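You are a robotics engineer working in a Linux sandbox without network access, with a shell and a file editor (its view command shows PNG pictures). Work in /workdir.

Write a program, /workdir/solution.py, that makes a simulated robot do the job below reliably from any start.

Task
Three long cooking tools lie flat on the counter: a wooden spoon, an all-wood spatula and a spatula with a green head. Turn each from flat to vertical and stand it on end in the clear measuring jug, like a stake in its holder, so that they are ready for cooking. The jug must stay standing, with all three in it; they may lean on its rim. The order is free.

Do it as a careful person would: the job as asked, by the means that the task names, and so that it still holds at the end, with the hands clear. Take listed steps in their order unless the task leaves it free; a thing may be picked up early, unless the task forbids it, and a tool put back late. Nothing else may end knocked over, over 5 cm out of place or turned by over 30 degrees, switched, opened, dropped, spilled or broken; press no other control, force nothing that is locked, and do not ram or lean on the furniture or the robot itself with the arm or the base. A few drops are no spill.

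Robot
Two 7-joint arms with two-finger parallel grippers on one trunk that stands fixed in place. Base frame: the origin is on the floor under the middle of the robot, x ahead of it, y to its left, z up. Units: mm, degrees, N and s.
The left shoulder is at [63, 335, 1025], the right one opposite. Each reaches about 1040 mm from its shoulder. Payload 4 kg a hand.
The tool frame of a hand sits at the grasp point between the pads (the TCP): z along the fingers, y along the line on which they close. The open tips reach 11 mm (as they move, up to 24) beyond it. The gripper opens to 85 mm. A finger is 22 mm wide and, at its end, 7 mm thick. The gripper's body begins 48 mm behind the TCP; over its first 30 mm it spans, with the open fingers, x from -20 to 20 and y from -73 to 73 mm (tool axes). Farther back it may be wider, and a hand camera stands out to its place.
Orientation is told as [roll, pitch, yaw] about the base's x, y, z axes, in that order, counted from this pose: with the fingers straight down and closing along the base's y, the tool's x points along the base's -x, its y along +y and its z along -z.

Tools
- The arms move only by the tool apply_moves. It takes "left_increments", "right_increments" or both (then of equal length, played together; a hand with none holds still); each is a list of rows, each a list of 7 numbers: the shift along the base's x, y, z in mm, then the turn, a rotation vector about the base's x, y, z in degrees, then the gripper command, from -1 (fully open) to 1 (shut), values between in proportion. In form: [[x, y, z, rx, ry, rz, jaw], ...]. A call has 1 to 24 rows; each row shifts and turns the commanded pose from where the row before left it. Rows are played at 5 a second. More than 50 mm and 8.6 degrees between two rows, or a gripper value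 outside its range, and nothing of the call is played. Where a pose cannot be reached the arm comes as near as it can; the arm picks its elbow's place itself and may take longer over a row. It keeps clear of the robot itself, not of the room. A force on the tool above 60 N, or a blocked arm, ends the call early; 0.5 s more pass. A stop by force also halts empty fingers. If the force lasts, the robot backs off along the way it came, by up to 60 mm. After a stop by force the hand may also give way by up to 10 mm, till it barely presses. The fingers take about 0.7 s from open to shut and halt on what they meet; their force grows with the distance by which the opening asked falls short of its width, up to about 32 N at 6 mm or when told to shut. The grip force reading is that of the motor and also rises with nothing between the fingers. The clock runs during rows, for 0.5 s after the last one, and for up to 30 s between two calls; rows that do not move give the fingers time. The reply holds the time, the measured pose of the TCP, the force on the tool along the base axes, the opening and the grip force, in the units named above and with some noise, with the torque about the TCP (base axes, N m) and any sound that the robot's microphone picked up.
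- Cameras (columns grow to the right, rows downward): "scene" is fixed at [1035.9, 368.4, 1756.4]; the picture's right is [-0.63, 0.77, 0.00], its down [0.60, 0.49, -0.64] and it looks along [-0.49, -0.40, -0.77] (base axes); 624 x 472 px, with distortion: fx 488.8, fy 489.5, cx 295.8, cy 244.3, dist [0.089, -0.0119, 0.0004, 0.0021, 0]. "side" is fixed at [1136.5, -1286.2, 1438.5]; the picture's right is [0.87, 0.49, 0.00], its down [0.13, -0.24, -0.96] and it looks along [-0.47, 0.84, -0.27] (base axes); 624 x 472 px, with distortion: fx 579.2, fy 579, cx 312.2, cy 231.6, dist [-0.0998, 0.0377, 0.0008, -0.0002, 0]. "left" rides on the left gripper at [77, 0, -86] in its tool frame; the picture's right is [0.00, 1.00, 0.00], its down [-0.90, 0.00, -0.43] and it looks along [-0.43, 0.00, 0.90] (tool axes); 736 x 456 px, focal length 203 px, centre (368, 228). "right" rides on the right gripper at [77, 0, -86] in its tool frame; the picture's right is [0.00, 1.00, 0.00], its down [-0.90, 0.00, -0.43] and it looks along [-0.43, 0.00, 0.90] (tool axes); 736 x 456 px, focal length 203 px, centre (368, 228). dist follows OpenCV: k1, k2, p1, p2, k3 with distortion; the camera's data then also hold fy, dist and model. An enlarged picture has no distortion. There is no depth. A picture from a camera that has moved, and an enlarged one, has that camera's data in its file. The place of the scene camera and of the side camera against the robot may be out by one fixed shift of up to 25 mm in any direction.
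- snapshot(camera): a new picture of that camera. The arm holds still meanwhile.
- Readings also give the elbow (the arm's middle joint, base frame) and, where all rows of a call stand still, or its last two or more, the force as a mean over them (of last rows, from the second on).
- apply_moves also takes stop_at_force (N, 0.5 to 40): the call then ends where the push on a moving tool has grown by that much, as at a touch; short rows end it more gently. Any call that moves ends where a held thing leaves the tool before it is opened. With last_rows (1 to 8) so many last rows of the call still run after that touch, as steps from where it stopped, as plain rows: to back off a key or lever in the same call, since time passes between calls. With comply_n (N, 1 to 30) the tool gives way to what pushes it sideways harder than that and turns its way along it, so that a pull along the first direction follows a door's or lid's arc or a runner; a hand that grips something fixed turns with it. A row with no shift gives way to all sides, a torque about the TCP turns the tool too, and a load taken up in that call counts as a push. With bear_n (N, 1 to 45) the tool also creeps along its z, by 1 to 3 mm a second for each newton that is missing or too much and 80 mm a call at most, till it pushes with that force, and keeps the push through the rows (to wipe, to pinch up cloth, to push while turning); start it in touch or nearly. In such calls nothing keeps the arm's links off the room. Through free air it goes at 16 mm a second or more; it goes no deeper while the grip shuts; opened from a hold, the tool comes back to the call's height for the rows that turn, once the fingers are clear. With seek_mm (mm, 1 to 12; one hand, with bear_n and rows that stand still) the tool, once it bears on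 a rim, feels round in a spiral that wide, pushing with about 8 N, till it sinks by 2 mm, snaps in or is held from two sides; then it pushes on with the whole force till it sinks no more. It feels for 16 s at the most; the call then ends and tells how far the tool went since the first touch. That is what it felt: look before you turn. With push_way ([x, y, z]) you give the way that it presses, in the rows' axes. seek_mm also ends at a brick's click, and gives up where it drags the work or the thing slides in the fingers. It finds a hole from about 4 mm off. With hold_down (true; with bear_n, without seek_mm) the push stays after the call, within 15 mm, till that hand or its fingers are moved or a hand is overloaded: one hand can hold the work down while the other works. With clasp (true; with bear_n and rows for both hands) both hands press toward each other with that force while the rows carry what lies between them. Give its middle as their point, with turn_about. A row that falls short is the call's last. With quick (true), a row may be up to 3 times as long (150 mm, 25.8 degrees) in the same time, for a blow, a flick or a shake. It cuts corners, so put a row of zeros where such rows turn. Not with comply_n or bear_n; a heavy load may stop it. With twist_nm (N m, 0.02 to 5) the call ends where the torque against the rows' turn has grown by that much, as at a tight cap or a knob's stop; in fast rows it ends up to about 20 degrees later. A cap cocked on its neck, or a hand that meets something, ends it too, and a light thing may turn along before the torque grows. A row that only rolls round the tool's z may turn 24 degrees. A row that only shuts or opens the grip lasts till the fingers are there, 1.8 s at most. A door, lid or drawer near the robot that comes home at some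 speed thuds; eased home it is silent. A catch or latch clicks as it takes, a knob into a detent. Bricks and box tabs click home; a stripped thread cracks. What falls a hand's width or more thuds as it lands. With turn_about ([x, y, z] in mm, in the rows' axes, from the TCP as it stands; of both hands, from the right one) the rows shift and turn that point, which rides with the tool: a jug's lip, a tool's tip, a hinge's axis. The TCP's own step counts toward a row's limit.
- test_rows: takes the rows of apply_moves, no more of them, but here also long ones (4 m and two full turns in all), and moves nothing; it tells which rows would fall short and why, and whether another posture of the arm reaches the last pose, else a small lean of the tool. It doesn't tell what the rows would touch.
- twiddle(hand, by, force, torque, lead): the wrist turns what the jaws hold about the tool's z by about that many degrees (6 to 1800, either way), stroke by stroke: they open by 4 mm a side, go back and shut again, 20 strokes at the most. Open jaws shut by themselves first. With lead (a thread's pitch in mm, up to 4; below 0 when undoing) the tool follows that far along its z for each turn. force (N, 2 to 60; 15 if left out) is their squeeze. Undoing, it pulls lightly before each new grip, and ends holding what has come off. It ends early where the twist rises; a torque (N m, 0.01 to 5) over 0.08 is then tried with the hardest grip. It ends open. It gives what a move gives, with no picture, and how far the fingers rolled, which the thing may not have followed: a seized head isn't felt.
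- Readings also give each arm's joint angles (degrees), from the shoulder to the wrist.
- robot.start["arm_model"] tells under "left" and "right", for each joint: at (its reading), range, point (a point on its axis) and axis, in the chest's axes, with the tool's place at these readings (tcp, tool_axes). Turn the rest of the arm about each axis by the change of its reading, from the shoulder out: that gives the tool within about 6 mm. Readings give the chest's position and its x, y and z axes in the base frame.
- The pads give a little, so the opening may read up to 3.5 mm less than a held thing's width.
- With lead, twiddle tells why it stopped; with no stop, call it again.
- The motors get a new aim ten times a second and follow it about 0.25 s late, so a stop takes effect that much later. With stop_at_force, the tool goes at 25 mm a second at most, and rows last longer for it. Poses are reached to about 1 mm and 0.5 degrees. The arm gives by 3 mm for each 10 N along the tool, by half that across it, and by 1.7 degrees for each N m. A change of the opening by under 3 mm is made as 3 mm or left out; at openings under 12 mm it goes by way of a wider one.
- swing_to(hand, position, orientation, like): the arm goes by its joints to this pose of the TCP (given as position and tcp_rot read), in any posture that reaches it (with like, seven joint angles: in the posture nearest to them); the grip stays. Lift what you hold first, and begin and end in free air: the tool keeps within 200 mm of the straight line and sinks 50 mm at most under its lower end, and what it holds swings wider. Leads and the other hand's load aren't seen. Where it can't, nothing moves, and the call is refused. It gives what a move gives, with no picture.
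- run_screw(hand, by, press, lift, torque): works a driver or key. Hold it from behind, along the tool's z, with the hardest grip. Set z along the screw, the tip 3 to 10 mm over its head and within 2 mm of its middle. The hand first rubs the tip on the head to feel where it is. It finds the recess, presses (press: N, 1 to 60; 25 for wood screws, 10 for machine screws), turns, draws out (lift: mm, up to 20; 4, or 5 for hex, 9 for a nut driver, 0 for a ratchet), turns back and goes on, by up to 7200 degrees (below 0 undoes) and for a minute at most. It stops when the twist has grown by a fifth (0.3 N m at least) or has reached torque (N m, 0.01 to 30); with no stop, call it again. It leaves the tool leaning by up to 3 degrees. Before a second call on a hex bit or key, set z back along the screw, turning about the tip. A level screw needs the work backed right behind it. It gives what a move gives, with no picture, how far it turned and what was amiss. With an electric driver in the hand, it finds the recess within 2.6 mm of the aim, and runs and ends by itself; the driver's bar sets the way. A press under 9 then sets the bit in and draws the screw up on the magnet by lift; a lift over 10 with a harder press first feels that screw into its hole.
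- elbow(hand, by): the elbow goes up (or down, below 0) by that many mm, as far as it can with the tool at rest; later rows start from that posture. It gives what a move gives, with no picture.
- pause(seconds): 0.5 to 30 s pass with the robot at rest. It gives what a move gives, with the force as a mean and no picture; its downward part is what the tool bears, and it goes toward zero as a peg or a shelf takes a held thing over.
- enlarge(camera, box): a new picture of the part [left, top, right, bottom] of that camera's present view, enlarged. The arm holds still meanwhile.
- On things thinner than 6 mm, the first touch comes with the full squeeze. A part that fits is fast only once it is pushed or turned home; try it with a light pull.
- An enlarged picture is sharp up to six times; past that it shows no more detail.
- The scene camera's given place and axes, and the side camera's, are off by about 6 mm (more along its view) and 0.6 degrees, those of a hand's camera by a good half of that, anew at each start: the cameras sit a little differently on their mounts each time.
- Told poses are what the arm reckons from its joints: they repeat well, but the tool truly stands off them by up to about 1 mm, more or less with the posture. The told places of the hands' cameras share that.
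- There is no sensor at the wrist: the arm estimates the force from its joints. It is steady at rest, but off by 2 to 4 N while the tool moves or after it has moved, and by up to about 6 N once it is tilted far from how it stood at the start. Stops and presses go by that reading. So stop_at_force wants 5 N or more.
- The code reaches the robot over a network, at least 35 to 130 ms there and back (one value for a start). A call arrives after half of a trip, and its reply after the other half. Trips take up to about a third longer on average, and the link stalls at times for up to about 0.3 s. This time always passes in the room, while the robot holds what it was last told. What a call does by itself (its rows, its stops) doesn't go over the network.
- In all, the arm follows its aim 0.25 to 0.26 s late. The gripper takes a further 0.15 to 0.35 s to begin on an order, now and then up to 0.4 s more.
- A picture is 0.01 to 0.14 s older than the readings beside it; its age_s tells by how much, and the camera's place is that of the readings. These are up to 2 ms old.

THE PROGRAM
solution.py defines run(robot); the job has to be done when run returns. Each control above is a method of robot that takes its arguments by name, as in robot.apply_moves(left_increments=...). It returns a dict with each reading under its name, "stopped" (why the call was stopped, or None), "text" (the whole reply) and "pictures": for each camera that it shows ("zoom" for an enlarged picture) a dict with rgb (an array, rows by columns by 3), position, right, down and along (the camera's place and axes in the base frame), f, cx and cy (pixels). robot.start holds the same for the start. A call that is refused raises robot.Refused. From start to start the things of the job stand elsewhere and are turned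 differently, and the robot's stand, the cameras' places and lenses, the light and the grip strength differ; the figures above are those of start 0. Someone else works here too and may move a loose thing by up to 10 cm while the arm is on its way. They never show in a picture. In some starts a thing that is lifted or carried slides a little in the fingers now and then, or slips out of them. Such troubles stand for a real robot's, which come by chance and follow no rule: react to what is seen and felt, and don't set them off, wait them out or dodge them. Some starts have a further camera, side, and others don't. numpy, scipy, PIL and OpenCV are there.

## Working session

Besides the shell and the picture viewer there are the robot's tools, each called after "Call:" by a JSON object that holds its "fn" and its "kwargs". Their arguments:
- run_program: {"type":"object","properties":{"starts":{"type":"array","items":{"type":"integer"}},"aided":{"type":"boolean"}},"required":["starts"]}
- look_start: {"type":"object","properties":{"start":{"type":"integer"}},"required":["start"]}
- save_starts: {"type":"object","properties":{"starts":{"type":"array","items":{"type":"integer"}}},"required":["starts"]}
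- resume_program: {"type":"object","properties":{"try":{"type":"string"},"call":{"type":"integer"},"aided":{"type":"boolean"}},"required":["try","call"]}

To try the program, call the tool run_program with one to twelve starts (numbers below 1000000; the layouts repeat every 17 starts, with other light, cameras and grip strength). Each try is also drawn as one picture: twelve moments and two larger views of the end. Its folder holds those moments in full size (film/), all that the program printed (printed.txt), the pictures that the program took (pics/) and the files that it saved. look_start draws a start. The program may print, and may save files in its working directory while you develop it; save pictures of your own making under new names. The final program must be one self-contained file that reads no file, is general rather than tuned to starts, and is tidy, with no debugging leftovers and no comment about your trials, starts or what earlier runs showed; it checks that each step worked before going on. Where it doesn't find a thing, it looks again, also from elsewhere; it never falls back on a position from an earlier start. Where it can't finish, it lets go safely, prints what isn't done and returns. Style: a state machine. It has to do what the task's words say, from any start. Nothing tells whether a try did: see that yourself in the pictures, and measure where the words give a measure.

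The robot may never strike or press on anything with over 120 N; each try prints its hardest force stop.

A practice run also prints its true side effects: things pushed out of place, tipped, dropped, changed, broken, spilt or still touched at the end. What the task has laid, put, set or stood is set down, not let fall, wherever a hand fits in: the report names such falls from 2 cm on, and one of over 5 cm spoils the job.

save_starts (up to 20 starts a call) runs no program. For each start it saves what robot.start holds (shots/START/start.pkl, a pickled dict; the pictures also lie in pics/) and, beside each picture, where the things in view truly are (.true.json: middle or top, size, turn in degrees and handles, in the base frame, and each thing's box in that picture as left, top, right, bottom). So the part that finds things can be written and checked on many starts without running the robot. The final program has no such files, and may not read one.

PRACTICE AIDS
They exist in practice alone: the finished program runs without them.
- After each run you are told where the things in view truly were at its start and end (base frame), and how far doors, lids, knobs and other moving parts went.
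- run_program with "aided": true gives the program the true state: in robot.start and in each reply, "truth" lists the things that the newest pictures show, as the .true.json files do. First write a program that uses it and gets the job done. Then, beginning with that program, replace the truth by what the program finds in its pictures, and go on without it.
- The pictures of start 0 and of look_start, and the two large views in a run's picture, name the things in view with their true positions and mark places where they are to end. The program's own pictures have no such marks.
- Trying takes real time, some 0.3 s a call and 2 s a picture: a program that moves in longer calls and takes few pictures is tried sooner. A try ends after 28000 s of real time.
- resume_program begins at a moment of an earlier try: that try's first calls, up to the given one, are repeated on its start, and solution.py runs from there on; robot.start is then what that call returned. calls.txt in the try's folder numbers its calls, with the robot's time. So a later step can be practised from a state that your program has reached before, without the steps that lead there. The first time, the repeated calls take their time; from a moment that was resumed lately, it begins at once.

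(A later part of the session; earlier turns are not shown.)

```bash
cd /workdir; cat src/a_geometry.py src/b_arms.py src/c_vision.py
```

```text
"""Stand three cooking tools on end in a clear measuring jug.

Each tool is taken by the end of its handle, turned head down, lowered to the floor of the jug
and leant on the rim. One hand works while the camera of the other watches. Lengths are in mm,
angles in degrees, and a pose is a 4 x 4 matrix in the base frame.
"""
import itertools
import warnings
from contextlib import suppress
from dataclasses import dataclass
from functools import partial

import cv2
import numpy as np
from scipy.spatial.distance import cdist
from scipy.spatial.transform import Rotation


class Setback(Exception):
    """A step did not work out; the state machine recovers and looks afresh."""


# ------------------------------------------------------------------------------------ geometry

UP = np.array([0.0, 0.0, 1.0])
FINGERS_DOWN = np.diag([-1.0, 1.0, -1.0])


def heading(azimuth):
    a = np.radians(azimuth)
    return np.stack([np.cos(a), np.sin(a), np.zeros_like(a)], axis=-1)


def azimuth_of(v):
    return np.degrees(np.arctan2(v[..., 1], v[..., 0]))


def wrap(angle):
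    return (angle + 180.0) % 360.0 - 180.0


def length(v):
    return np.linalg.norm(v, axis=-1)


def unit(v):
    return v / (length(v)[..., None] + 1e-9)


def turn(rotvec):
    return Rotation.from_rotvec(rotvec, degrees=True).as_matrix()


def turn_between(a, b):
    """The rotation vector that turns pose a into pose b."""
    relative = b[..., :3, :3] @ np.swapaxes(a[..., :3, :3], -1, -2)
    return Rotation.from_matrix(relative).as_rotvec(degrees=True)


def pose_of(axes, origin):
    origin = np.asarray(origin, float)
    pose = np.zeros(np.broadcast_shapes(axes.shape[:-2], origin.shape[:-1]) + (4, 4))
    pose[..., :3, :3], pose[..., :3, 3], pose[..., 3, 3] = axes, origin, 1.0
    return pose


def axes_from(x, z):
    x, z = np.broadcast_arrays(x, z)
    return np.stack([x, np.cross(z, x), z], axis=-1)


def place(pose):
    return pose[..., :3, 3]


def shifted(pose, by):
    return pose_of(pose[..., :3, :3], place(pose) + by)


def carry_points(pose, points):
    return points @ np.swapaxes(pose[..., :3, :3], -1, -2) + place(pose)[..., None, :]


def grid(*values):
    return np.array(list(itertools.product(*values)), float)


def spheres_at(pose, spheres):
    """Spheres (rows of x, y, z, radius) that are fixed to a pose, in the base frame."""
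    centres = carry_points(pose, spheres[:, :3])
    return np.concatenate([centres, np.broadcast_to(spheres[:, 3:], centres.shape[:-1] + (1,))], -1)


def gap_between(spheres, others):
    """For each sphere, how far it stays from the nearest of the others."""
    flat = spheres.reshape(-1, 4)
    gap = (cdist(flat[:, :3], others[:, :3]) - others[:, 3]).min(axis=1, initial=1e3) - flat[:, 3]
    return gap.reshape(spheres.shape[:-1])


# -------------------------------------------------------------------------------------- things

COUNTER = 915.0            # nominal worktop height; the fingers feel for it at each pick
HANDLE_HEIGHT = 6.0        # of the axis of a lying tool over the worktop
JUG_FLOOR, JUG_RIM = COUNTER + 4.0, COUNTER + 145.0
JUG_DEPTH = JUG_RIM - JUG_FLOOR
JUG_BASE_RADIUS, JUG_RIM_RADIUS, JUG_WALL = 50.0, 59.0, 2.0


@dataclass(frozen=True)
class Tool:
    """A tool's frame sits at the tip of its head: x up the handle, y across the head."""
    name: str
    outline: tuple         # rows of: distance from the tip, half width, half thickness
    green_to: float        # the head is green up to this distance from the tip
    flat_end: bool         # it stands on an edge, so it can lean only towards a face
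    holds: tuple           # where to take the handle, best first
    neck: float            # where to take it for passing it to the other hand

    @property
    def size(self):
        return self.outline[-1][0]

    @property
    def ends(self):
        return np.array([(0, 0, 0), (self.size, 0, 0)], float)

    def section(self, s):
        at, width, thickness = np.array(self.outline).T
        return np.interp(s, at, width), np.interp(s, at, thickness)

    @property
    def spheres(self):
        s = np.linspace(6, self.size - 6, 17)
        width, thickness = self.section(s)
        radius = np.maximum(thickness, np.minimum(width, 9) * 0.8)
        return np.array([(x, y, 0, r) for x, w, r in zip(s, width, radius)
                         for y in (np.linspace(r - w, w - r, 4) if w > 10 else [0])])


TOOLS = (
    Tool("green spatula", ((0, 13, 2), (4, 23, 2), (9, 25.5, 2.5), (74, 25.5, 5), (101, 13, 6), (103, 8.5, 5.5),
                           (250, 9.5, 5.5), (261, 9, 5), (267, 4, 3)), 102, True, (232, 215), 125),
    Tool("wooden spatula", ((0, 20, 1.5), (6, 28, 1.5), (46, 28, 3), (54, 24, 3.5), (72, 7, 5.5), (80, 5.8, 5.5),
                            (256, 6.7, 5.5), (281, 10, 5.5), (291, 9, 5), (297, 4, 3)), 0, True, (243, 220), 110),
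    Tool("wooden spoon", ((0, 6, 2), (5, 13, 4), (12, 18.5, 6), (22, 22, 7), (42, 24.5, 8), (60, 22, 7),
                          (73, 16.5, 6.5), (86, 6, 6), (292, 6.5, 6), (299, 3, 3)), 0, False, (250, 222), 112),
)


@dataclass
class Jug:
    centre: np.ndarray     # of its floor
    handle: float          # azimuth of its handle; the spout is opposite

    @property
    def spheres(self):
        """The handle and the spout, which stand out from the round body."""
        parts = [(out, 0, up, 16) for out, up in ((72, 118), (92, 112), (94, 88), (94, 64), (94, 42))]
        parts.append((-58, 0, 130, 16))
        return spheres_at(pose_of(turn(UP * self.handle), self.centre), np.array(parts, float))

    def box(self, height):
        """Points round the jug and what stands in it up to this height."""
        return self.centre + np.vstack([95 * heading(np.arange(0, 360, 45)) + UP * z for z in (0, height)])


def lying(tip, azimuth):
    """The pose of a flat tool whose handle points along this azimuth."""
    return pose_of(axes_from(heading(azimuth), -UP), tip)


def standing(foot, facing, lean):
    """The pose of a tool on end, a face towards an azimuth, tipped over by a rotation vector."""
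    return pose_of(turn(lean) @ axes_from(UP, heading(facing)), foot)


def squared(grip):
    """A tool's pose in the hand once the pads have centred it and lined it up."""
    along = unit(grip[:3, 0] * (1, 0, 1))
    across = np.sign(grip[1, 1]) * np.array([0.0, 1.0, 0.0])
    return pose_of(axes_from(along, np.cross(along, across)), place(grip) * (1, 0, 1))


# ---------------------------------------------------------------------------------------- arms

SIDES = ("left", "right")
OTHER = {"left": "right", "right": "left"}
JAW_OPEN = 85.0
FINGER_REACH, FINGER_HALF_WIDTH = 24.0, 11.0
FINGER_SPHERES = 6
LENS = np.array([77.0, 0.0, -86.0])
HEAD_POST = np.array([(0, 0, z, 60 if z < 1450 else 110) for z in range(800, 1600, 60)], float)


def hand_spheres(opening):
    """The hand in its own frame, the spheres of the fingers first."""
    half = opening / 2
    paired = [(0, half + 3, 14, 10), (0, half + 6, -4, 12), (0, half + 14, -25, 15),
              (0, 35 + 0.6 * half, -47, 17), (0, 52 + 0.25 * half, -68, 17), (0, 20, -68, 23),
              (81, 8, -98, 22), (57, 25, -152, 26)]
    single = [(-42, 0, -101, 27), (52, 0, -112, 14), (0, 0, -112, 42), (0, 0, -150, 42),
              (0, 0, -190, 43), (0, 0, -230, 44), (0, 0, -270, 48)]
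    return np.array([(x, s * y, z, r) for x, y, z, r in paired for s in (1, -1)] + single, float)


class Arm:
    """The kinematics of one arm. Postures are rows of seven joint angles."""

    def __init__(self, start, side):
        model = start["arm_model"][side]
        chest, chest_axes = np.array(start["chest position"]), np.array(start["chest axes"])
        self.at, self.limits = np.array(model["at"]), np.array(model["range"])
        self.points = np.array(model["point"]) @ chest_axes + chest
        self.axes = unit(np.array(model["axis"]) @ chest_axes)
        self.cross = np.array([np.cross(np.eye(3), axis) for axis in self.axes])
        tool_axes = Rotation.from_matrix((np.array(model["tool_axes"]) @ chest_axes).T).as_matrix()
        self.tcp = pose_of(tool_axes, np.array(model["tcp"]) @ chest_axes + chest)
        self.shoulder = np.append(self.points[0, :2], self.points[1, 2])
        self.upper, self.fore, self.hand = length(np.diff(
            [self.shoulder, self.points[3], self.points[5], place(self.tcp)], axis=0))
        self.sense = np.sign(self.axes[0, 2])

    def forward(self, postures):
        """The hand's pose, and the point and the axis of each joint."""
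        change = np.radians(postures - self.at)[:, :, None, None]
        turns = np.eye(3) + np.sin(change) * self.cross + (1 - np.cos(change)) * (self.cross @ self.cross)
        points, axes = np.empty((2, len(postures), 7, 3))
        rotation, shift = np.eye(3), np.zeros(3)
        for j in range(7):
            points[:, j], axes[:, j] = rotation @ self.points[j] + shift, rotation @ self.axes[j]
            rotation = rotation @ turns[:, j]
            shift = points[:, j] - rotation @ self.points[j]
        return pose_of(rotation, shift) @ self.tcp, points, axes

    def settle(self, postures, goals, rounds=5):
        """Move postures to the goal poses by the least joint motion; tell which got there."""
        for _ in range(rounds):
            now, points, axes = self.forward(postures)
            error = np.hstack([(place(goals) - place(now)) / 300, np.radians(turn_between(now, goals))])
            columns = np.concatenate([np.cross(axes, place(now)[:, None] - points) / 300, axes], axis=2)
            normal = np.swapaxes(columns, 1, 2) @ columns + 3e-4 * np.eye(6)
            step = (columns @ np.linalg.solve(normal, error[..., None]))[..., 0]
            postures = postures + np.degrees(step / np.maximum(1, np.abs(step).max(1, keepdims=True) / 0.4))
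        return postures, length(error) < 0.005

    def strain(self, postures):
        """How awkward postures are; infinite where a joint is all but at its end."""
        room = np.minimum(postures - self.limits[:, 0], self.limits[:, 1] - postures)
        cost = ((np.maximum(0, 1 - room / (60, 30, 60, 30, 30, 22, 25))) ** 2).sum(axis=-1) * 3
        cost += (postures[..., 2] / 70) ** 2 + (postures[..., 4] / 170) ** 2
        cost += np.maximum(0, 1 - np.abs(postures[..., 5]) / 20)
        return np.where((room > (5, 5, 5, 10, 6, 5, 6)).all(axis=-1), cost, np.inf)

    def postures_for(self, goals):
        """Elbow-up postures for each goal, with their strain: five elbow places, two wrist sides."""
        twists = np.radians([0, 25, -25, 50, -50])
        goals = np.repeat(goals, len(twists), axis=0)
        twist = np.resize(twists, len(goals))
        wrist = place(goals) - self.hand * goals[:, :3, 2] - self.shoulder
        bend = np.arccos(np.clip((length(wrist) ** 2 - self.upper ** 2 - self.fore ** 2)
                                 / (2 * self.upper * self.fore), -1, 1))
        ahead, aside = self.fore * np.sin(bend) * (np.cos(twist), np.sin(twist))
        out = np.sqrt(np.maximum(length(wrist[:, :2]) ** 2 - aside ** 2, 1))
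        swing = np.arctan2(wrist[:, 1], wrist[:, 0]) - np.arctan2(aside, out)
        stoop = np.arctan2(out, wrist[:, 2]) - np.arctan2(ahead, self.upper + self.fore * np.cos(bend))
        postures = np.zeros((len(goals), 7))
        postures[:, :4] = np.degrees([self.sense * swing, stoop, -self.sense * twist, bend]).T
        straight, _, axes = self.forward(postures)
        basis = axes_from(np.cross(axes[:, 5], axes[:, 4]), axes[:, 4])
        rest = np.swapaxes(basis, 1, 2) @ turn(turn_between(straight, goals)) @ basis
        postures[:, 4:] = Rotation.from_matrix(rest).as_euler("ZYZ", degrees=True)
        postures[:, 6] *= np.sign((axes[:, 6] * axes[:, 4]).sum(axis=1))
        flipped = postures * (1, 1, 1, 1, 1, -1, 1) + (0, 0, 0, 0, 180, 0, 180)
        postures, reached = self.settle(np.stack([postures, flipped], axis=1).reshape(-1, 7),
                                        np.repeat(goals, 2, axis=0))
        postures = wrap(postures).reshape(-1, 2 * len(twists), 7)
        return postures, np.where(reached.reshape(postures.shape[:2]), self.strain(postures), np.inf)

    def body(self, postures, opening, load=None):
        """Spheres that cover the hand, then the arm, then the load (spheres in the hand's frame)."""
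        pose, points, _ = self.forward(postures)
        parts = [spheres_at(pose, hand_spheres(opening))]
        for a, b, radius in ((3, 5, 52.0), (1, 3, 58.0)):
            centres = np.linspace(points[:, a], points[:, b], 7, axis=1)[:, 1:]
            parts.append(np.concatenate([centres, np.full(centres.shape[:2] + (1,), radius)], axis=2))
        if load is not None:
            parts.append(spheres_at(pose, load))
        return np.concatenate(parts, axis=1)


# -------------------------------------------------------------------------------------- vision
#
# A thing is found by trying poses for it: its outline is projected into a picture, and the
# colour just within the outline is compared with the colour just beyond it.

WORKTOP = grid((420, 1000), (-380, 420), (COUNTER,))    # the region that is searched
PALM = 0.53                # focal lengths under the middle of a hand's picture, where its own palm begins
SAME_PLACE = 18.0          # two sightings of the jug that differ by less may be the cameras' error
JUG_SEEN, LYING_SEEN, GLIMPSED = 0.32, 0.2, 0.1         # the least matches that count


def camera_pose(picture):
    return pose_of(np.column_stack([picture[axis] for axis in ("right", "down", "along")]), picture["position"])


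def project(picture, pose, points):
    """The pixels at which a camera with this picture's lens, at this pose, sees points."""
    seen = (points - place(pose)) @ pose[:3, :3]
    pixels = picture["f"] * seen[..., :2] / np.maximum(seen[..., 2:], 1) + (picture["cx"], picture["cy"])
    return pixels.astype(np.float32)


def log_colours(picture):
    return np.log(cv2.GaussianBlur(picture["rgb"].astype(np.float32), (0, 0), 0.8) + 8)


def lens_offset(picture, hand):
    """How far a hand's lens truly sits to the right of its told place, by the symmetry of the fingers."""
    ys = np.arange(-100, 100.1, 0.5)
    faces = carry_points(hand, grid((14,), ys, range(-40, 12))).reshape(len(ys), -1, 3)
    colours = cv2.remap(log_colours(picture), project(picture, camera_pose(picture), faces), None, cv2.INTER_LINEAR)
    edges = np.tanh((colours[2:] - colours[:-2]) / 0.15)
    return min(range(-48, 49), key=lambda shift: (np.roll(edges, shift, axis=0) * edges[::-1]).sum()) / 4


class View:
    """A hand's picture as two maps: redness marks wood and the green head, haze marks clear plastic."""

    def __init__(self, picture, offset, arms):
        self.picture, self.pose = picture, shifted(camera_pose(picture), offset * np.array(picture["right"]))
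        colours = log_colours(picture)
        colours[max(0, int(picture["cy"] + PALM * picture["f"])):] = np.nan
        red, green, blue = cv2.split(colours)
        self.redness, self.haze = red - green, blue - 0.5 * red - 0.9 * green
        self.blot(arms * (1, 1, 1, 0.8), self.redness, self.haze)

    def blot(self, spheres, *layers):
        """Blank out what spheres cover."""
        depths = (spheres[:, :3] - place(self.pose)) @ self.pose[:3, 2]
        for pixel, depth, radius in zip(project(self.picture, self.pose, spheres[:, :3]), depths, spheres[:, 3]):
            for layer in layers if depth > radius else ():
                cv2.circle(layer, pixel.astype(int).tolist(), int(self.picture["f"] * radius / depth), np.nan, -1)

    def read(self, layer, points):
        """A map's values at a table of points; NaN where they are not seen."""
        return cv2.remap(layer, project(self.picture, self.pose, points), None, cv2.INTER_LINEAR, borderValue=np.nan)

    def contrast(self, layer, poses, within, beyond):
        return self.read(layer, carry_points(poses, within)) - self.read(layer, carry_points(poses, beyond))

    def eye_in(self, poses):
        return (place(self.pose) - place(poses))[:, None] @ poses[:, :3, :3]


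def tool_match(tool, view, poses, slack):
    """The evidence for a tool at each pose: clear edges count for it, missing ones against, hidden ones not."""
    s = np.linspace(4, tool.size - 4, 40)
    section = np.column_stack([0 * s, *tool.section(s)])
    across = unit(np.cross(view.eye_in(poses), (1, 0, 0)))
    half = length(section * across)[..., None]
    edge, axis = section ** 2 * across / half, np.outer(s, (1, 0, 0))
    ends = np.vstack([np.linspace((at, -width, 0), (at, width, 0), 7)
                      for at, width, _ in (tool.outline[0], tool.outline[-1])])
    inward = np.outer(np.repeat((1, -1), 7), (slack, 0, 0)) + 0 * across
    within, beyond = (np.hstack([axis + side, axis - side, ends + end]) for side, end in
                      ((edge * np.maximum(1 - slack / half, 0), inward), (edge + slack * across, -inward)))
    usual = np.where(within[0, :, 0] < tool.green_to, -0.2, 0.12)
    return np.nansum(np.tanh(view.contrast(view.redness, poses, within, beyond) / usual) - 0.25, axis=1) / len(usual)


def jug_edges(eye):
    """A jug's edges as seen from eyes in its frame: their points, the way along and the way into the plastic."""
    azimuth = np.arange(0, 360, 10.0)
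    spout = 13 * np.maximum(0, 1 - np.abs(azimuth - 180) / 26)[:, None]
    rim = (JUG_RIM_RADIUS + spout) * heading(azimuth) + UP * JUG_DEPTH
    base = (JUG_BASE_RADIUS - 3) * heading(azimuth) - UP * 3
    bar = np.vstack([(68, 0, 128), (76, 0, 128), (84, 0, 127), (92, 0, 122), np.linspace((96, 0, 112), (94, 0, 38), 10)])
    edges = [(rim, np.gradient(rim, axis=0), base - rim), (base, np.gradient(base, axis=0), rim - base)]
    flare = (JUG_RIM_RADIUS - JUG_BASE_RADIUS) / JUG_DEPTH
    grazing = np.degrees(np.arccos(np.minimum((JUG_BASE_RADIUS + flare * eye[..., 2]) / length(eye[..., :2]), 1)))
    for side in (1, -1):
        out = heading(azimuth_of(eye) + side * grazing)
        wall, aside = UP + flare * out, side * unit(np.cross(bar - eye, np.gradient(bar, axis=0)))
        edges += [(JUG_BASE_RADIUS * out + np.linspace(8, 125, 18)[:, None] * wall, wall, -out),
                  (bar + 8 * aside, np.gradient(bar, axis=0), -aside)]
    return [np.hstack(parts) for parts in zip(*(np.broadcast_arrays(eye, *edge)[1:] for edge in edges))]


def jug_match(view, poses, slack):
    """How well a view shows a jug at each pose: the haze steps up across its edges and stays even along them."""
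    eye = view.eye_in(poses)
    points, along, into = jug_edges(eye)
    across = unit(np.cross(points - eye, along))
    across *= np.sign((across * into).sum(axis=-1, keepdims=True))
    step, drift = (view.contrast(view.haze, poses, points + slack * way, points - slack * way)
                   for way in (across, unit(np.cross(points - eye, across))))
    crispness = np.tanh(step / (0.04 + 3 * np.abs(drift)))
    return np.nansum(crispness, axis=1) / np.maximum(np.isfinite(crispness).sum(axis=1), 90)


def changes(x=(0,), y=(0,), z=(0,), roll=(0,), pitch=(0,), yaw=(0,)):
    return grid(x, y, z, roll, pitch, yaw)


def varied(pose, by, pivot=0.0):
    """A pose, shifted and turned in its own frame by each row of changes, about a point on its x axis."""
    axes, pivot = turn(by[:, 3:]), np.array([pivot, 0, 0])
    return pose @ pose_of(axes, by[:, :3] + pivot - axes @ pivot)


def matches(match, poses, slack):
    return np.concatenate([match(part, slack) for part in np.array_split(poses, len(poses) // 1000 + 1)])


def fit(match, guesses, pivot=0.0, **steps):
    """Improve ever fewer of the guessed poses by ever smaller steps; the best one and how well it matches."""
    moves = changes(**{name: (0, -step, step) for name, step in steps.items()})
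    quality = matches(match, guesses, 6.0)
    for scale, effort in ((1, 4000), (1, 1000), (1, 300), (0.5, 100), (0.5, 0), (0.25, 0), (0.25, 0)):
        kept = guesses[np.argsort(-quality)[:effort // len(moves) + 1]]
        guesses = varied(kept[:, None], scale * moves, pivot).reshape(-1, 4, 4)
        quality = matches(match, guesses, 1.2 + 2 * scale)
    return guesses[quality.argmax()], quality.max()


def table_over(region, step, height):
    (x0, y0, _), (x1, y1, _) = region.min(axis=0), region.max(axis=0)
    xs = np.arange(x0, x1, step)
    return grid(xs, np.arange(y0, y1, step), (height,)).reshape(len(xs), -1, 3)


def find_jug(views, region, known):
    """The jug, somewhere in a region, with a slight preference for how it was known to stand; or None."""
    def favour(centres):
        return 0.1 * (length(centres - known.centre) < SAME_PLACE) if known else 0

    table, turns = table_over(region, 5, JUG_FLOOR), changes(yaw=range(0, 360, 3))
    places = pose_of(np.eye(3), table.reshape(-1, 3))
    votes = favour(table) + sum(cv2.dilate(matches(partial(jug_match, view), places, 4.0).reshape(len(table), -1),
                                           np.ones((3, 3))) for view in views)
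    guesses = varied(places[votes.argmax()], changes(range(-10, 11, 5), range(-10, 11, 5), yaw=range(0, 360, 45)))
    centres, votes = [], 0.04 * np.cos(np.radians(turns[:, 5] - known.handle)) if known else 0
    for view in views:
        centre = place(fit(partial(jug_match, view), guesses, x=2, y=2)[0])
        quality = jug_match(view, varied(pose_of(np.eye(3), centre), turns), 2.0)
        if quality.max() + favour(centre) > JUG_SEEN:
            centres.append(centre)
            votes = votes + quality
    return Jug(np.mean(centres, axis=0), turns[votes.argmax(), 5]) if centres else None


def fit_lying(tool, view, guesses):
    return fit(partial(tool_match, tool, view), guesses, 0.6 * tool.size, x=4, y=3, yaw=1.2)


def refit_lying(tool, view, near, along):
    """The best pose for a lying tool close to a known one, or up to so far along its line, and its match."""
    return fit_lying(tool, view, varied(near, changes(range(-along, along + 1, 7), range(-20, 21, 4),
                                                      yaw=range(-9, 10, 3)), 0.7 * tool.size))


def search_lying(tool, views):
    """A tool's best place with its handle on any thin strip of wood: its pose and its match in each view."""
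    table, azimuths, found = table_over(WORKTOP, 6, COUNTER + HANDLE_HEIGHT), np.arange(0, 360, 5.0), []
    for view in views:
        redness = view.read(view.redness, table)
        strips = cv2.morphologyEx(np.nan_to_num(redness, nan=1.0), cv2.MORPH_TOPHAT, np.ones((5, 5)))
        seeds = table.reshape(-1, 1, 3)[np.argsort(-strips * np.isfinite(redness), axis=None)[:300]]
        guesses = lying(seeds - 0.65 * tool.size * heading(azimuths), azimuths).reshape(-1, 4, 4)
        best = fit_lying(tool, view, guesses)
        found.append([best if other is view else refit_lying(tool, other, best[0], 21) for other in views])
    poses, qualities = zip(*max(found, key=lambda fits: sum(quality for _, quality in fits)))
    return poses, np.array(qualities)


def fit_standing(tool, views, jug, near=None):
    """The best pose for a tool on the floor of the jug, close to near if that is given, and its match."""
    feet = np.vstack([np.zeros(3), *(out * heading(np.arange(0, 360, 45)) for out in (16, 32))])[:, None, None]
    tops = np.vstack([out * heading(np.arange(0, 360, 15)) for out in (30, 50)])[:, None] + UP * JUG_DEPTH
    along = unit(tops - feet)
    guesses = pose_of(axes_from(along, unit(np.cross(along, heading(np.arange(0, 180, 45))))), jug.centre + feet)
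    guesses = guesses.reshape(-1, 4, 4)
    if near is not None:
        nudges = changes(y=(-6, 0, 6), z=(-6, 0, 6), pitch=(-3, 0, 3), yaw=(-3, 0, 3))
        guesses = np.concatenate([guesses, varied(near, nudges, 0.4 * tool.size)])

    def match(poses, slack):
        foot, top = place(poses) - jug.centre, place(poses) + JUG_DEPTH * poses[:, :3, 0] - jug.centre
        astray = np.maximum(length(foot) - 38, 0) + np.maximum(length(top[:, :2]) - JUG_RIM_RADIUS, 0)
        if near is not None:
            astray += length(carry_points(poses, tool.ends) - carry_points(near, tool.ends)).mean(axis=1) / 2.5
        return np.mean([tool_match(tool, view, poses, slack + 1) for view in views], axis=0) - astray / 100

    return fit(match, guesses, 0.4 * tool.size, y=3, z=3, roll=12, pitch=1.5, yaw=1.5)


def find_held(tool, view, hand, grip):
    """A tool's pose in a hand, given how it was held before: it may swivel and slide between the pads. Or None."""
    def match(poses, slack):
        return tool_match(tool, view, poses, slack) - length(turn_between(hand @ grip, poses)) / 400

    pads = -grip[0, 3] / grip[0, 0]
    guesses = varied(hand @ grip, changes(x=range(-24, 19, 6), z=range(-8, 9, 4), pitch=range(-46, 47, 2)), pads)
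    pose, quality = fit(match, guesses, pads, x=3, z=2, pitch=0.8)
    seen = np.linalg.inv(hand) @ pose
    camera_error = (place(seen) - place(grip) - pads * grip[:3, 0]) @ seen[:3, 2]
    return shifted(seen, -camera_error * seen[:3, 2]) if quality > GLIMPSED else None


def find_tools(views, jug, stood):
    """The poses of the tools that lie on the worktop and of those that stand in the jug, as far as they are seen."""
    def account_for(tool, poses):
        for view, pose in zip(views, poses):
            view.blot(spheres_at(pose, tool.spheres) + (0, 0, 0, 4), view.redness)

    flat, upright = {}, {}
    for tool, near in stood.items():
        pose, quality = fit_standing(tool, views, jug, near)
        if quality > 0:
            upright[tool] = pose
    for tool, pose in upright.items():
        account_for(tool, [pose] * len(views))
    found = {tool: search_lying(tool, views) for tool in TOOLS if tool not in upright}
    while found:
        tool = max(found, key=lambda candidate: found[candidate][1].sum())
        poses, qualities = found.pop(tool)
        if qualities.max() > LYING_SEEN and qualities.min() > -0.02:
            flat[tool] = poses[qualities.argmax()]
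            account_for(tool, poses)
            found = {other: search_lying(other, views) for other in found}
    for tool in [tool for tool in TOOLS if tool not in {**flat, **upright}]:
        pose, quality = fit_standing(tool, views, jug)
        if quality > GLIMPSED:
            upright[tool] = pose
            account_for(tool, [pose] * len(views))
    return flat, upright
```

```bash
cd /workdir; cat src/d_planning.py
```

```text
# ------------------------------------------------------------------------------------ planning

TILTS = (30, 20, 10, 0, -10, -20, -28)
PICK_OPENING = 40.0
HOVER = 90.0               # of the hand over its hold, before and after a pick
RISE = JUG_DEPTH + 25.0
TURN_COST = 5.0            # of first laying a tool round, in the measure of an arm's strain


class Room:
    """Where the things are, as last seen. Until they are seen, the whole worktop counts as taken."""

    def __init__(self):
        self.jug, self.poses = None, {}
        self.stood, self.turned, self.failed = [], [], []
        self.front, self.back, self.stove = None, 570.0, 0.0

    def mark_out(self):
        """Trust the worktop as far as the things reached that lay on it at first; to the back, at any time."""
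        ends = np.vstack([carry_points(self.poses[tool], tool.ends) for tool in self.waiting()])
        if self.front is None:
            self.front, self.stove = ends[:, 0].min(), ends[:, 1].min() - 40
        self.back = max(self.back, ends[:, 0].max() + 25, self.jug.centre[0] + JUG_RIM_RADIUS + 25)

    def put_jug(self, jug):
        """Take a new place for the jug; what stands in it goes along."""
        for tool in self.stood:
            self.poses[tool] = shifted(self.poses[tool], jug.centre - self.jug.centre)
        self.jug = jug

    def waiting(self):
        return [tool for tool in TOOLS if tool in self.poses and tool not in self.stood]

    def misgiving(self, tool, side, grips):
        """An added cost for grips like those with which this hand has failed."""
        return sum(0.5 + np.exp(-length(place(grips) - place(job.grip)) / 20)
                   for job in self.failed if (job.tool, job.side) == (tool, side))

    def tool_spheres(self, tools):
        return np.vstack([np.empty((0, 4))] + [spheres_at(self.poses[tool], tool.spheres) for tool in tools])

    def gaps(self, spheres, others):
        """How far spheres stay from the stores behind the tools, the hood, the jug and others."""
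        x, y, z, radius = np.moveaxis(spheres, -1, 0)
        solid = np.minimum(outside(self.back - x, z - COUNTER - 345), outside(620 - x, COUNTER + 640 - z))
        if self.jug:
            wall = np.interp(z, (JUG_FLOOR, JUG_RIM), (JUG_BASE_RADIUS, JUG_RIM_RADIUS))
            beside = np.hypot(x - self.jug.centre[0], y - self.jug.centre[1]) - wall
            solid = np.minimum(solid, outside(beside, z - JUG_RIM))
            others = np.vstack([self.jug.spheres, others])
        return np.minimum(solid - radius, gap_between(spheres, np.vstack([HEAD_POST, others])))

    def clear_above(self, tool, poses, others):
        """How far a tool stays from the jug, the stores and other tools as it rises from these lying poses."""
        column = np.hstack([spheres_at(shifted(poses, UP * z), tool.spheres) for z in np.linspace(0, HOVER, 4)])
        return self.gaps(column, self.tool_spheres(others)).min(axis=1)

    def height(self, spheres):
        """How far spheres stay over the tools that lie on the worktop and over the stove."""
        _, y, z, radius = np.moveaxis(spheres, -1, 0)
        return z - radius - COUNTER - np.where(y - radius < self.stove, 32, 16)

    def off_worktop(self, points):
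        """How far points lie from the open middle of the worktop."""
        low = np.array([self.front + 130, self.stove + 110])
        high = np.maximum(low, (self.back - 120, self.jug.centre[1] - 140))
        return length(points[..., :2] - np.clip(points[..., :2], low, high))


@dataclass
class Job:
    """One pick and its goal: a place in the jug (from the middle of its floor) or on the worktop."""
    tool: Tool
    side: str
    grip: np.ndarray       # the tool's pose in the hand
    goal: np.ndarray
    cost: float
    into_jug: bool = True
    stage: np.ndarray = None    # the posture to which the tool is carried
    bed: np.ndarray = None      # the pose of the hand in which it can lay the tool down

    @property
    def load(self):
        return spheres_at(self.grip, self.tool.spheres)

    def hand_for(self, pose):
        return pose @ np.linalg.inv(self.grip)


def outside(a, b):
    """The distance from a corner of a solid, given those from its two faces; negative within."""
    return np.hypot(np.maximum(a, 0), np.maximum(b, 0)) + np.minimum(np.maximum(a, b), 0)


def tightness(gap, wanted):
    return np.maximum(0, 1 - gap / wanted) ** 2


def cheapest(costs, count):
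    return [n for n in costs.argsort()[:count] if np.isfinite(costs[n])]


def grips_for(tilts, holds):
    """Poses of a flat tool in fingers that reach down to the worktop, and their tilt to its head."""
    tilt, hold = grid(tilts, holds).T
    axes, angle = turn(np.outer(tilt, (0, 1, 0))), np.radians(tilt)
    depth = FINGER_REACH + (FINGER_HALF_WIDTH * np.abs(np.sin(angle)) + 0.5 - HANDLE_HEIGHT) / np.cos(angle)
    return pose_of(axes, np.outer(depth, UP) - hold[:, None] * axes[:, :, 0]), tilt, hold


def slots_for(tool):
    """Poses, from the middle of the jug's floor, in which a tool stands near the wall and leans on the rim."""
    facing, way = grid(range(-90, 121, 15), (0, 180) if tool.flat_end else range(0, 360, 45)).T
    out, outward = 24.0 if tool.flat_end else 15.0, heading(facing + way)
    lean = np.degrees(np.arctan2(JUG_RIM_RADIUS - JUG_WALL - 7 - out, JUG_DEPTH))
    return standing(out * outward, facing, lean * np.cross(UP, outward))


def reach(room, arm, hands, rise, others, near=None):
    """Postures from which the hand can sink by rise into these poses, and what each costs."""
    postures, strain = arm.postures_for(hands)
    if near is not None:
        strain = strain + np.abs(postures - near).max(axis=-1) / 120
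    best = np.arange(len(hands)), strain.argmin(axis=1)
    high, reached = arm.settle(postures[best], shifted(hands, UP * rise))
    low = arm.body(postures[best], PICK_OPENING)
    gap = np.hstack([room.gaps(np.hstack([low, arm.body(high, PICK_OPENING)]), others),
                     room.height(low[:, FINGER_SPHERES:])]).min(axis=1)
    upward = np.maximum(hands[:, 2, 2], 0)
    cost = (strain[best] + arm.strain(high)) / 2 + 5 * tightness(gap, 30) + 15 * upward ** 2
    return high, np.where(reached & (gap > 2) & (upward < 0.4), cost, np.inf)


def picks(room, arm, tool, poses, tilts=TILTS):
    """The grips on the end of a handle, and what each costs for each of these lying poses."""
    grips, tilt, hold = grips_for(tilts, tool.holds)
    others = room.tool_spheres(set(room.poses) - {tool})
    _, cost = reach(room, arm, (poses[:, None] @ np.linalg.inv(grips)).reshape(-1, 4, 4), HOVER, others)
    across = np.maximum(0, -place(poses)[:, 1:2] * np.sign(arm.shoulder[1]))
    return grips, cost.reshape(len(poses), -1) + ((tilt - 20) / 30) ** 2 + (tool.holds[0] - hold) / 30 + across / 150


def sinking(tool, grips, goals):
    """Spheres round a tool at these goals and, with room to spare, round the hand that holds it."""
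    hand = hand_spheres(PICK_OPENING) + (0, 0, 0, 10)
    return np.concatenate([spheres_at(goals, tool.spheres), spheres_at(goals @ np.linalg.inv(grips), hand)], axis=1)


def crowding(fixed, moving):
    """For each set of fixed spheres, how much it hinders each set that comes straight down."""
    a, b = fixed.reshape(-1, 4), moving.reshape(-1, 4)
    gap = np.hypot(cdist(a[:, :2], b[:, :2]), np.maximum(b[:, 2] - a[:, 2:3], 0)) - a[:, 3:] - b[:, 3]
    return 5 * tightness(gap.reshape(fixed.shape[:2] + moving.shape[:2]).min(axis=(1, 3), initial=1e3), 14)


def slot_costs(room, arm, tool, grip):
    goals, stood = shifted(slots_for(tool), room.jug.centre), room.tool_spheres(room.stood)
    _, cost = reach(room, arm, goals @ np.linalg.inv(grip), RISE, stood)
    return cost + crowding(stood[None], sinking(tool, grip, goals))[0]


def ways_in(room, arms, tool, turned):
    """For each slot the cheapest job, for the tool as it lies or as it would lie once turned."""
    jobs = {}
    for side, arm in arms.items():
        if turned:
            grips = grips_for((20, 0), tool.holds[:1])[0]
            costs = TURN_COST * (1 + room.turned.count(tool)) + np.arange(2.0)
        else:
            grips, (costs,) = picks(room, arm, tool, room.poses[tool][None])
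            costs += room.misgiving(tool, side, grips)
        for g in cheapest(costs, 8):
            for n, (slot, cost) in enumerate(zip(slots_for(tool), costs[g] + slot_costs(room, arm, tool, grips[g]))):
                if cost < (jobs[n].cost if n in jobs else np.inf):
                    jobs[n] = Job(tool, side, grips[g], slot, cost)
    return jobs


def best_sequence(room, options):
    """The least cost of one job from each list in turn, with their crowding in the jug, and its first job."""
    total, placed = np.zeros(()), []
    for jobs in options:
        tool, goals = jobs[0].tool, shifted(np.array([job.goal for job in jobs]), room.jug.centre)
        moving = sinking(tool, np.array([job.grip for job in jobs]), goals)
        total = total[..., None] + [job.cost for job in jobs]
        for axis, fixed in enumerate(placed):
            total += np.expand_dims(crowding(fixed, moving), [n for n in range(len(placed)) if n != axis])
        placed.append(spheres_at(goals, tool.spheres))
    return total.min(), options[0][np.unravel_index(total.argmin(), total.shape)[0]]


def next_job(room, arms):
    """The job that begins the cheapest way to get all waiting tools into the jug."""
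    waiting = room.waiting()
    ways = {(tool, turned): ways_in(room, arms, tool, turned) for tool in waiting for turned in (False, True)}
    either = {tool: list({**ways[tool, True], **{n: job for n, job in ways[tool, False].items()
                                                 if job.cost < TURN_COST + 1}}.values()) for tool in waiting}
    turns, ranked = {tool: way_round(room, arms, tool) for tool in waiting}, []
    for rank, (first, *rest) in enumerate(itertools.permutations(waiting)):
        later = [either[tool] for tool in rest if either[tool]]
        if ways[first, False]:
            cost, job = best_sequence(room, [list(ways[first, False].values())] + later)
            ranked.append((cost + 0.25 * rank, job))
        if ways[first, True] and turns[first]:
            cost, _ = best_sequence(room, [list(ways[first, True].values())] + later)
            ranked.append((cost + turns[first].cost - (0 if ways[first, False] else 3), turns[first]))
    if not ranked:
        raise Setback("no tool can be reached")
    return min(ranked, key=lambda entry: entry[0])[1]


def beds_for(room, arms, tool):
    """Free places for a lying tool from which it is easy to take, or that bring it nearer, and their costs."""
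    pose = room.poses[tool]
    dx, dy, turned = grid((0, -50, -100), (0, -60, 60, -120, 120), range(0, 360, 30)).T
    azimuth = azimuth_of(pose[:3, 0]) + turned
    necks = place(pose) + tool.neck * pose[:3, 0] + np.column_stack([dx, dy, 0 * dx])
    beds = lying(necks - tool.neck * heading(azimuth), azimuth)
    spheres, gap = spheres_at(beds, tool.spheres), room.clear_above(tool, beds, set(room.poses) - {tool})
    effort = np.hypot(dx, dy) / 200 + np.abs(wrap(turned)) / 180
    free = ((gap > 15) & (spheres[..., 1].min(axis=1) > room.stove + 25) & (effort > 0.2)
            & (spheres[..., 0].min(axis=1) > room.front - 30) & (room.off_worktop(necks) < 70))
    if not free.any():
        return beds[free], effort[free]
    taken = np.min([picks(room, arm, tool, beds[free], (20, 10))[1].min(axis=1) for arm in arms.values()], axis=0)
    awry = dx / 25 + np.abs(wrap(azimuth - 180)) / 45 + room.off_worktop(necks) / 25
    halfway = np.where(awry < awry[0] - 1, 3 * TURN_COST + awry - awry[0], np.inf)
    return beds[free], np.minimum(taken + effort[free], halfway[free]) + 4 * tightness(gap[free], 60)


def way_round(room, arms, tool):
    """A job that takes a tool wherever it can be held, by its neck if possible, and lays it better; or None."""
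    pose, others = room.poses[tool], room.tool_spheres(set(room.poses) - {tool})
    beds, then = beds_for(room, arms, tool)
    grips, tilt, hold = grips_for(range(-50, 51, 10), np.linspace(tool.neck - 12, tool.size - 15, 7))
    grips = np.concatenate([grips, np.diag([-1.0, -1.0, 1.0, 1.0]) @ grips])
    awkward = np.tile((tilt / 50) ** 2 + (hold - tool.neck) / 50, 2)
    jobs = []
    for side, arm in arms.items() if len(beds) else ():
        postures, costs = reach(room, arm, pose @ np.linalg.inv(grips), HOVER, others)
        for g in cheapest(costs + awkward, 12):
            laid = then + reach(room, arm, beds @ np.linalg.inv(grips[g]), HOVER, others, postures[g])[1]
            job = Job(tool, side, grips[g], beds[laid.argmin()], costs[g] + awkward[g] + laid.min(), into_jug=False)
            job.cost += room.misgiving(tool, side, grips[g])
            jobs.append(job)
    return min((job for job in jobs if np.isfinite(job.cost)), key=lambda job: job.cost, default=None)


def stage_for(room, arm, job, near):
    """A posture that hangs the tool beside the jug, over open worktop, turned as it is to go in."""
    ring = np.vstack([radius * heading(np.arange(0, 360, 20)) for radius in (150, 200)])
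    poses = shifted(job.goal, room.jug.centre + ring + UP * RISE)
    stood = room.tool_spheres(room.stood)
    postures, cost = reach(room, arm, job.hand_for(poses), 0, stood, near)
    gap = room.gaps(spheres_at(poses, job.tool.spheres), stood).min(axis=1)
    cost += 5 * tightness(gap, 70) + room.off_worktop(place(poses)) / 40 + length(ring) / 200
    if np.isinf(cost.min()):
        raise Setback("no room beside the jug")
    return postures[cost.argmin()]


def looking(lens, azimuth, pitch):
    """The pose of a hand, camera on top, with its lens at this place and its fingers pitched down."""
    ahead, angle = heading(azimuth), np.radians(pitch)[..., None]
    axes = axes_from(np.sin(angle) * ahead + np.cos(angle) * UP, np.cos(angle) * ahead - np.sin(angle) * UP)
    return pose_of(axes, lens - axes @ LENS)


def post_for(room, arm, posture, targets, facing, busy, screens):
    """A posture, clear of busy spheres, whose camera sees the targets past the screens and askew of facing."""
    azimuth, away, height, pitch, yaw = grid(range(-100, 101, 15), (290, 350, 420, 500), (1190, 1270, 1350),
                                             (5, 20, 35), (-25, 0, 25)).T
    lens = room.jug.centre * (1, 1, 0) - away[:, None] * heading(azimuth) + np.outer(height, UP)
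    hands = looking(lens, azimuth + yaw, pitch)
    rays = targets - lens[:, None]
    x, y, z = np.moveaxis(rays @ hands[:, :3, :3], -1, 0)
    seen = ((x < 0.38 * z) & (x > -0.7 * z) & (np.abs(y) < 1.1 * z)).all(axis=1)
    hands, sight = hands[seen], lens[seen, None, None] + rays[seen, :, None] * np.linspace(0.1, 0.9, 9)[:, None]
    hidden = gap_between(np.concatenate([sight, np.zeros_like(sight[..., :1])], axis=-1), screens).min(axis=2) < 0
    postures, cost = reach(room, arm, hands, 0, room.tool_spheres(room.stood), posture)
    gap = gap_between(arm.body(postures, JAW_OPEN), busy).min(axis=1)
    askew = 90 - np.abs(90 - np.abs(wrap(azimuth - facing)))
    cost += (((askew - 62) / 18) ** 2 + away / 150 + (yaw / 50) ** 2)[seen] + 12 * hidden.mean(axis=1)
    cost += np.where(gap > 15, 8 * tightness(gap, 90), np.inf)
    if np.isinf(cost.min(initial=np.inf)):
        raise Setback("no place to watch from")
    return postures[cost.argmin()]


def route(room, arm, start, goal, opening, others, load=None):
    """Postures from start to goal that keep clear of everything and keep a load low over the worktop."""
    blend = np.array([np.interp(np.linspace(0, 3, 37), range(4), knot) for knot in np.eye(4)]).T

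    def judge(vias):
        knots = np.concatenate([np.tile(start, (len(vias), 1, 1)), vias, np.tile(goal, (len(vias), 1, 1))], axis=1)
        path = blend @ knots
        spheres = arm.body(path.reshape(-1, 7), opening, load).reshape(path.shape[:2] + (-1, 4))
        gap = np.minimum(room.gaps(spheres, others), room.height(spheres)).min(axis=2)
        stride = length(np.diff(path, axis=1) * (1.5, 1.5, 1, 1, 1, 1, 0.6)) / 100
        toll = 1 + 25 * tightness(gap, 50) + np.minimum(arm.strain(path), 8) / 4
        if load is not None:
            middle = spheres[:, :, -len(load):, :3].mean(axis=2)
            toll += (middle[..., 2] - COUNTER) / 150 + room.off_worktop(middle) / 25
        shortfall = np.minimum(gap[0, [0, -1]].min() - 2, 15) - gap.min(axis=1)
        return (stride * toll[:, 1:]).sum(axis=1) + np.maximum(shortfall, 0), shortfall <= 0, gap.min(axis=1)

    straight = np.linspace(start, goal, 4)[1:3]
    if load is None and judge(straight[None])[2][0] > 45:
        return [goal]
    vias = np.array([arm.settle(straight, shifted(arm.forward(straight)[0], (back, 0, up)))[0]
                     for back, up in grid((0, -100), (0, 80, 160, 260))])
    chance = np.random.default_rng(0)
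    for spread in np.geomspace(18, 2, 14):
        vias = np.clip(vias, arm.limits[:, 0] + 12, arm.limits[:, 1] - 12)
        cost, clear, _ = judge(vias)
        best = cost.argsort()[:6]
        found = [*vias[best[0]], goal] if clear[best[0]] else None
        parents = np.vstack([vias[best], vias[best].mean(axis=0)[None]])
        vias = np.vstack([parents, np.repeat(parents, 5, axis=0) + chance.normal(0, spread, (35, 2, 7))])
    if found is None:
        raise Setback("no free way for the arm")
    return found
```

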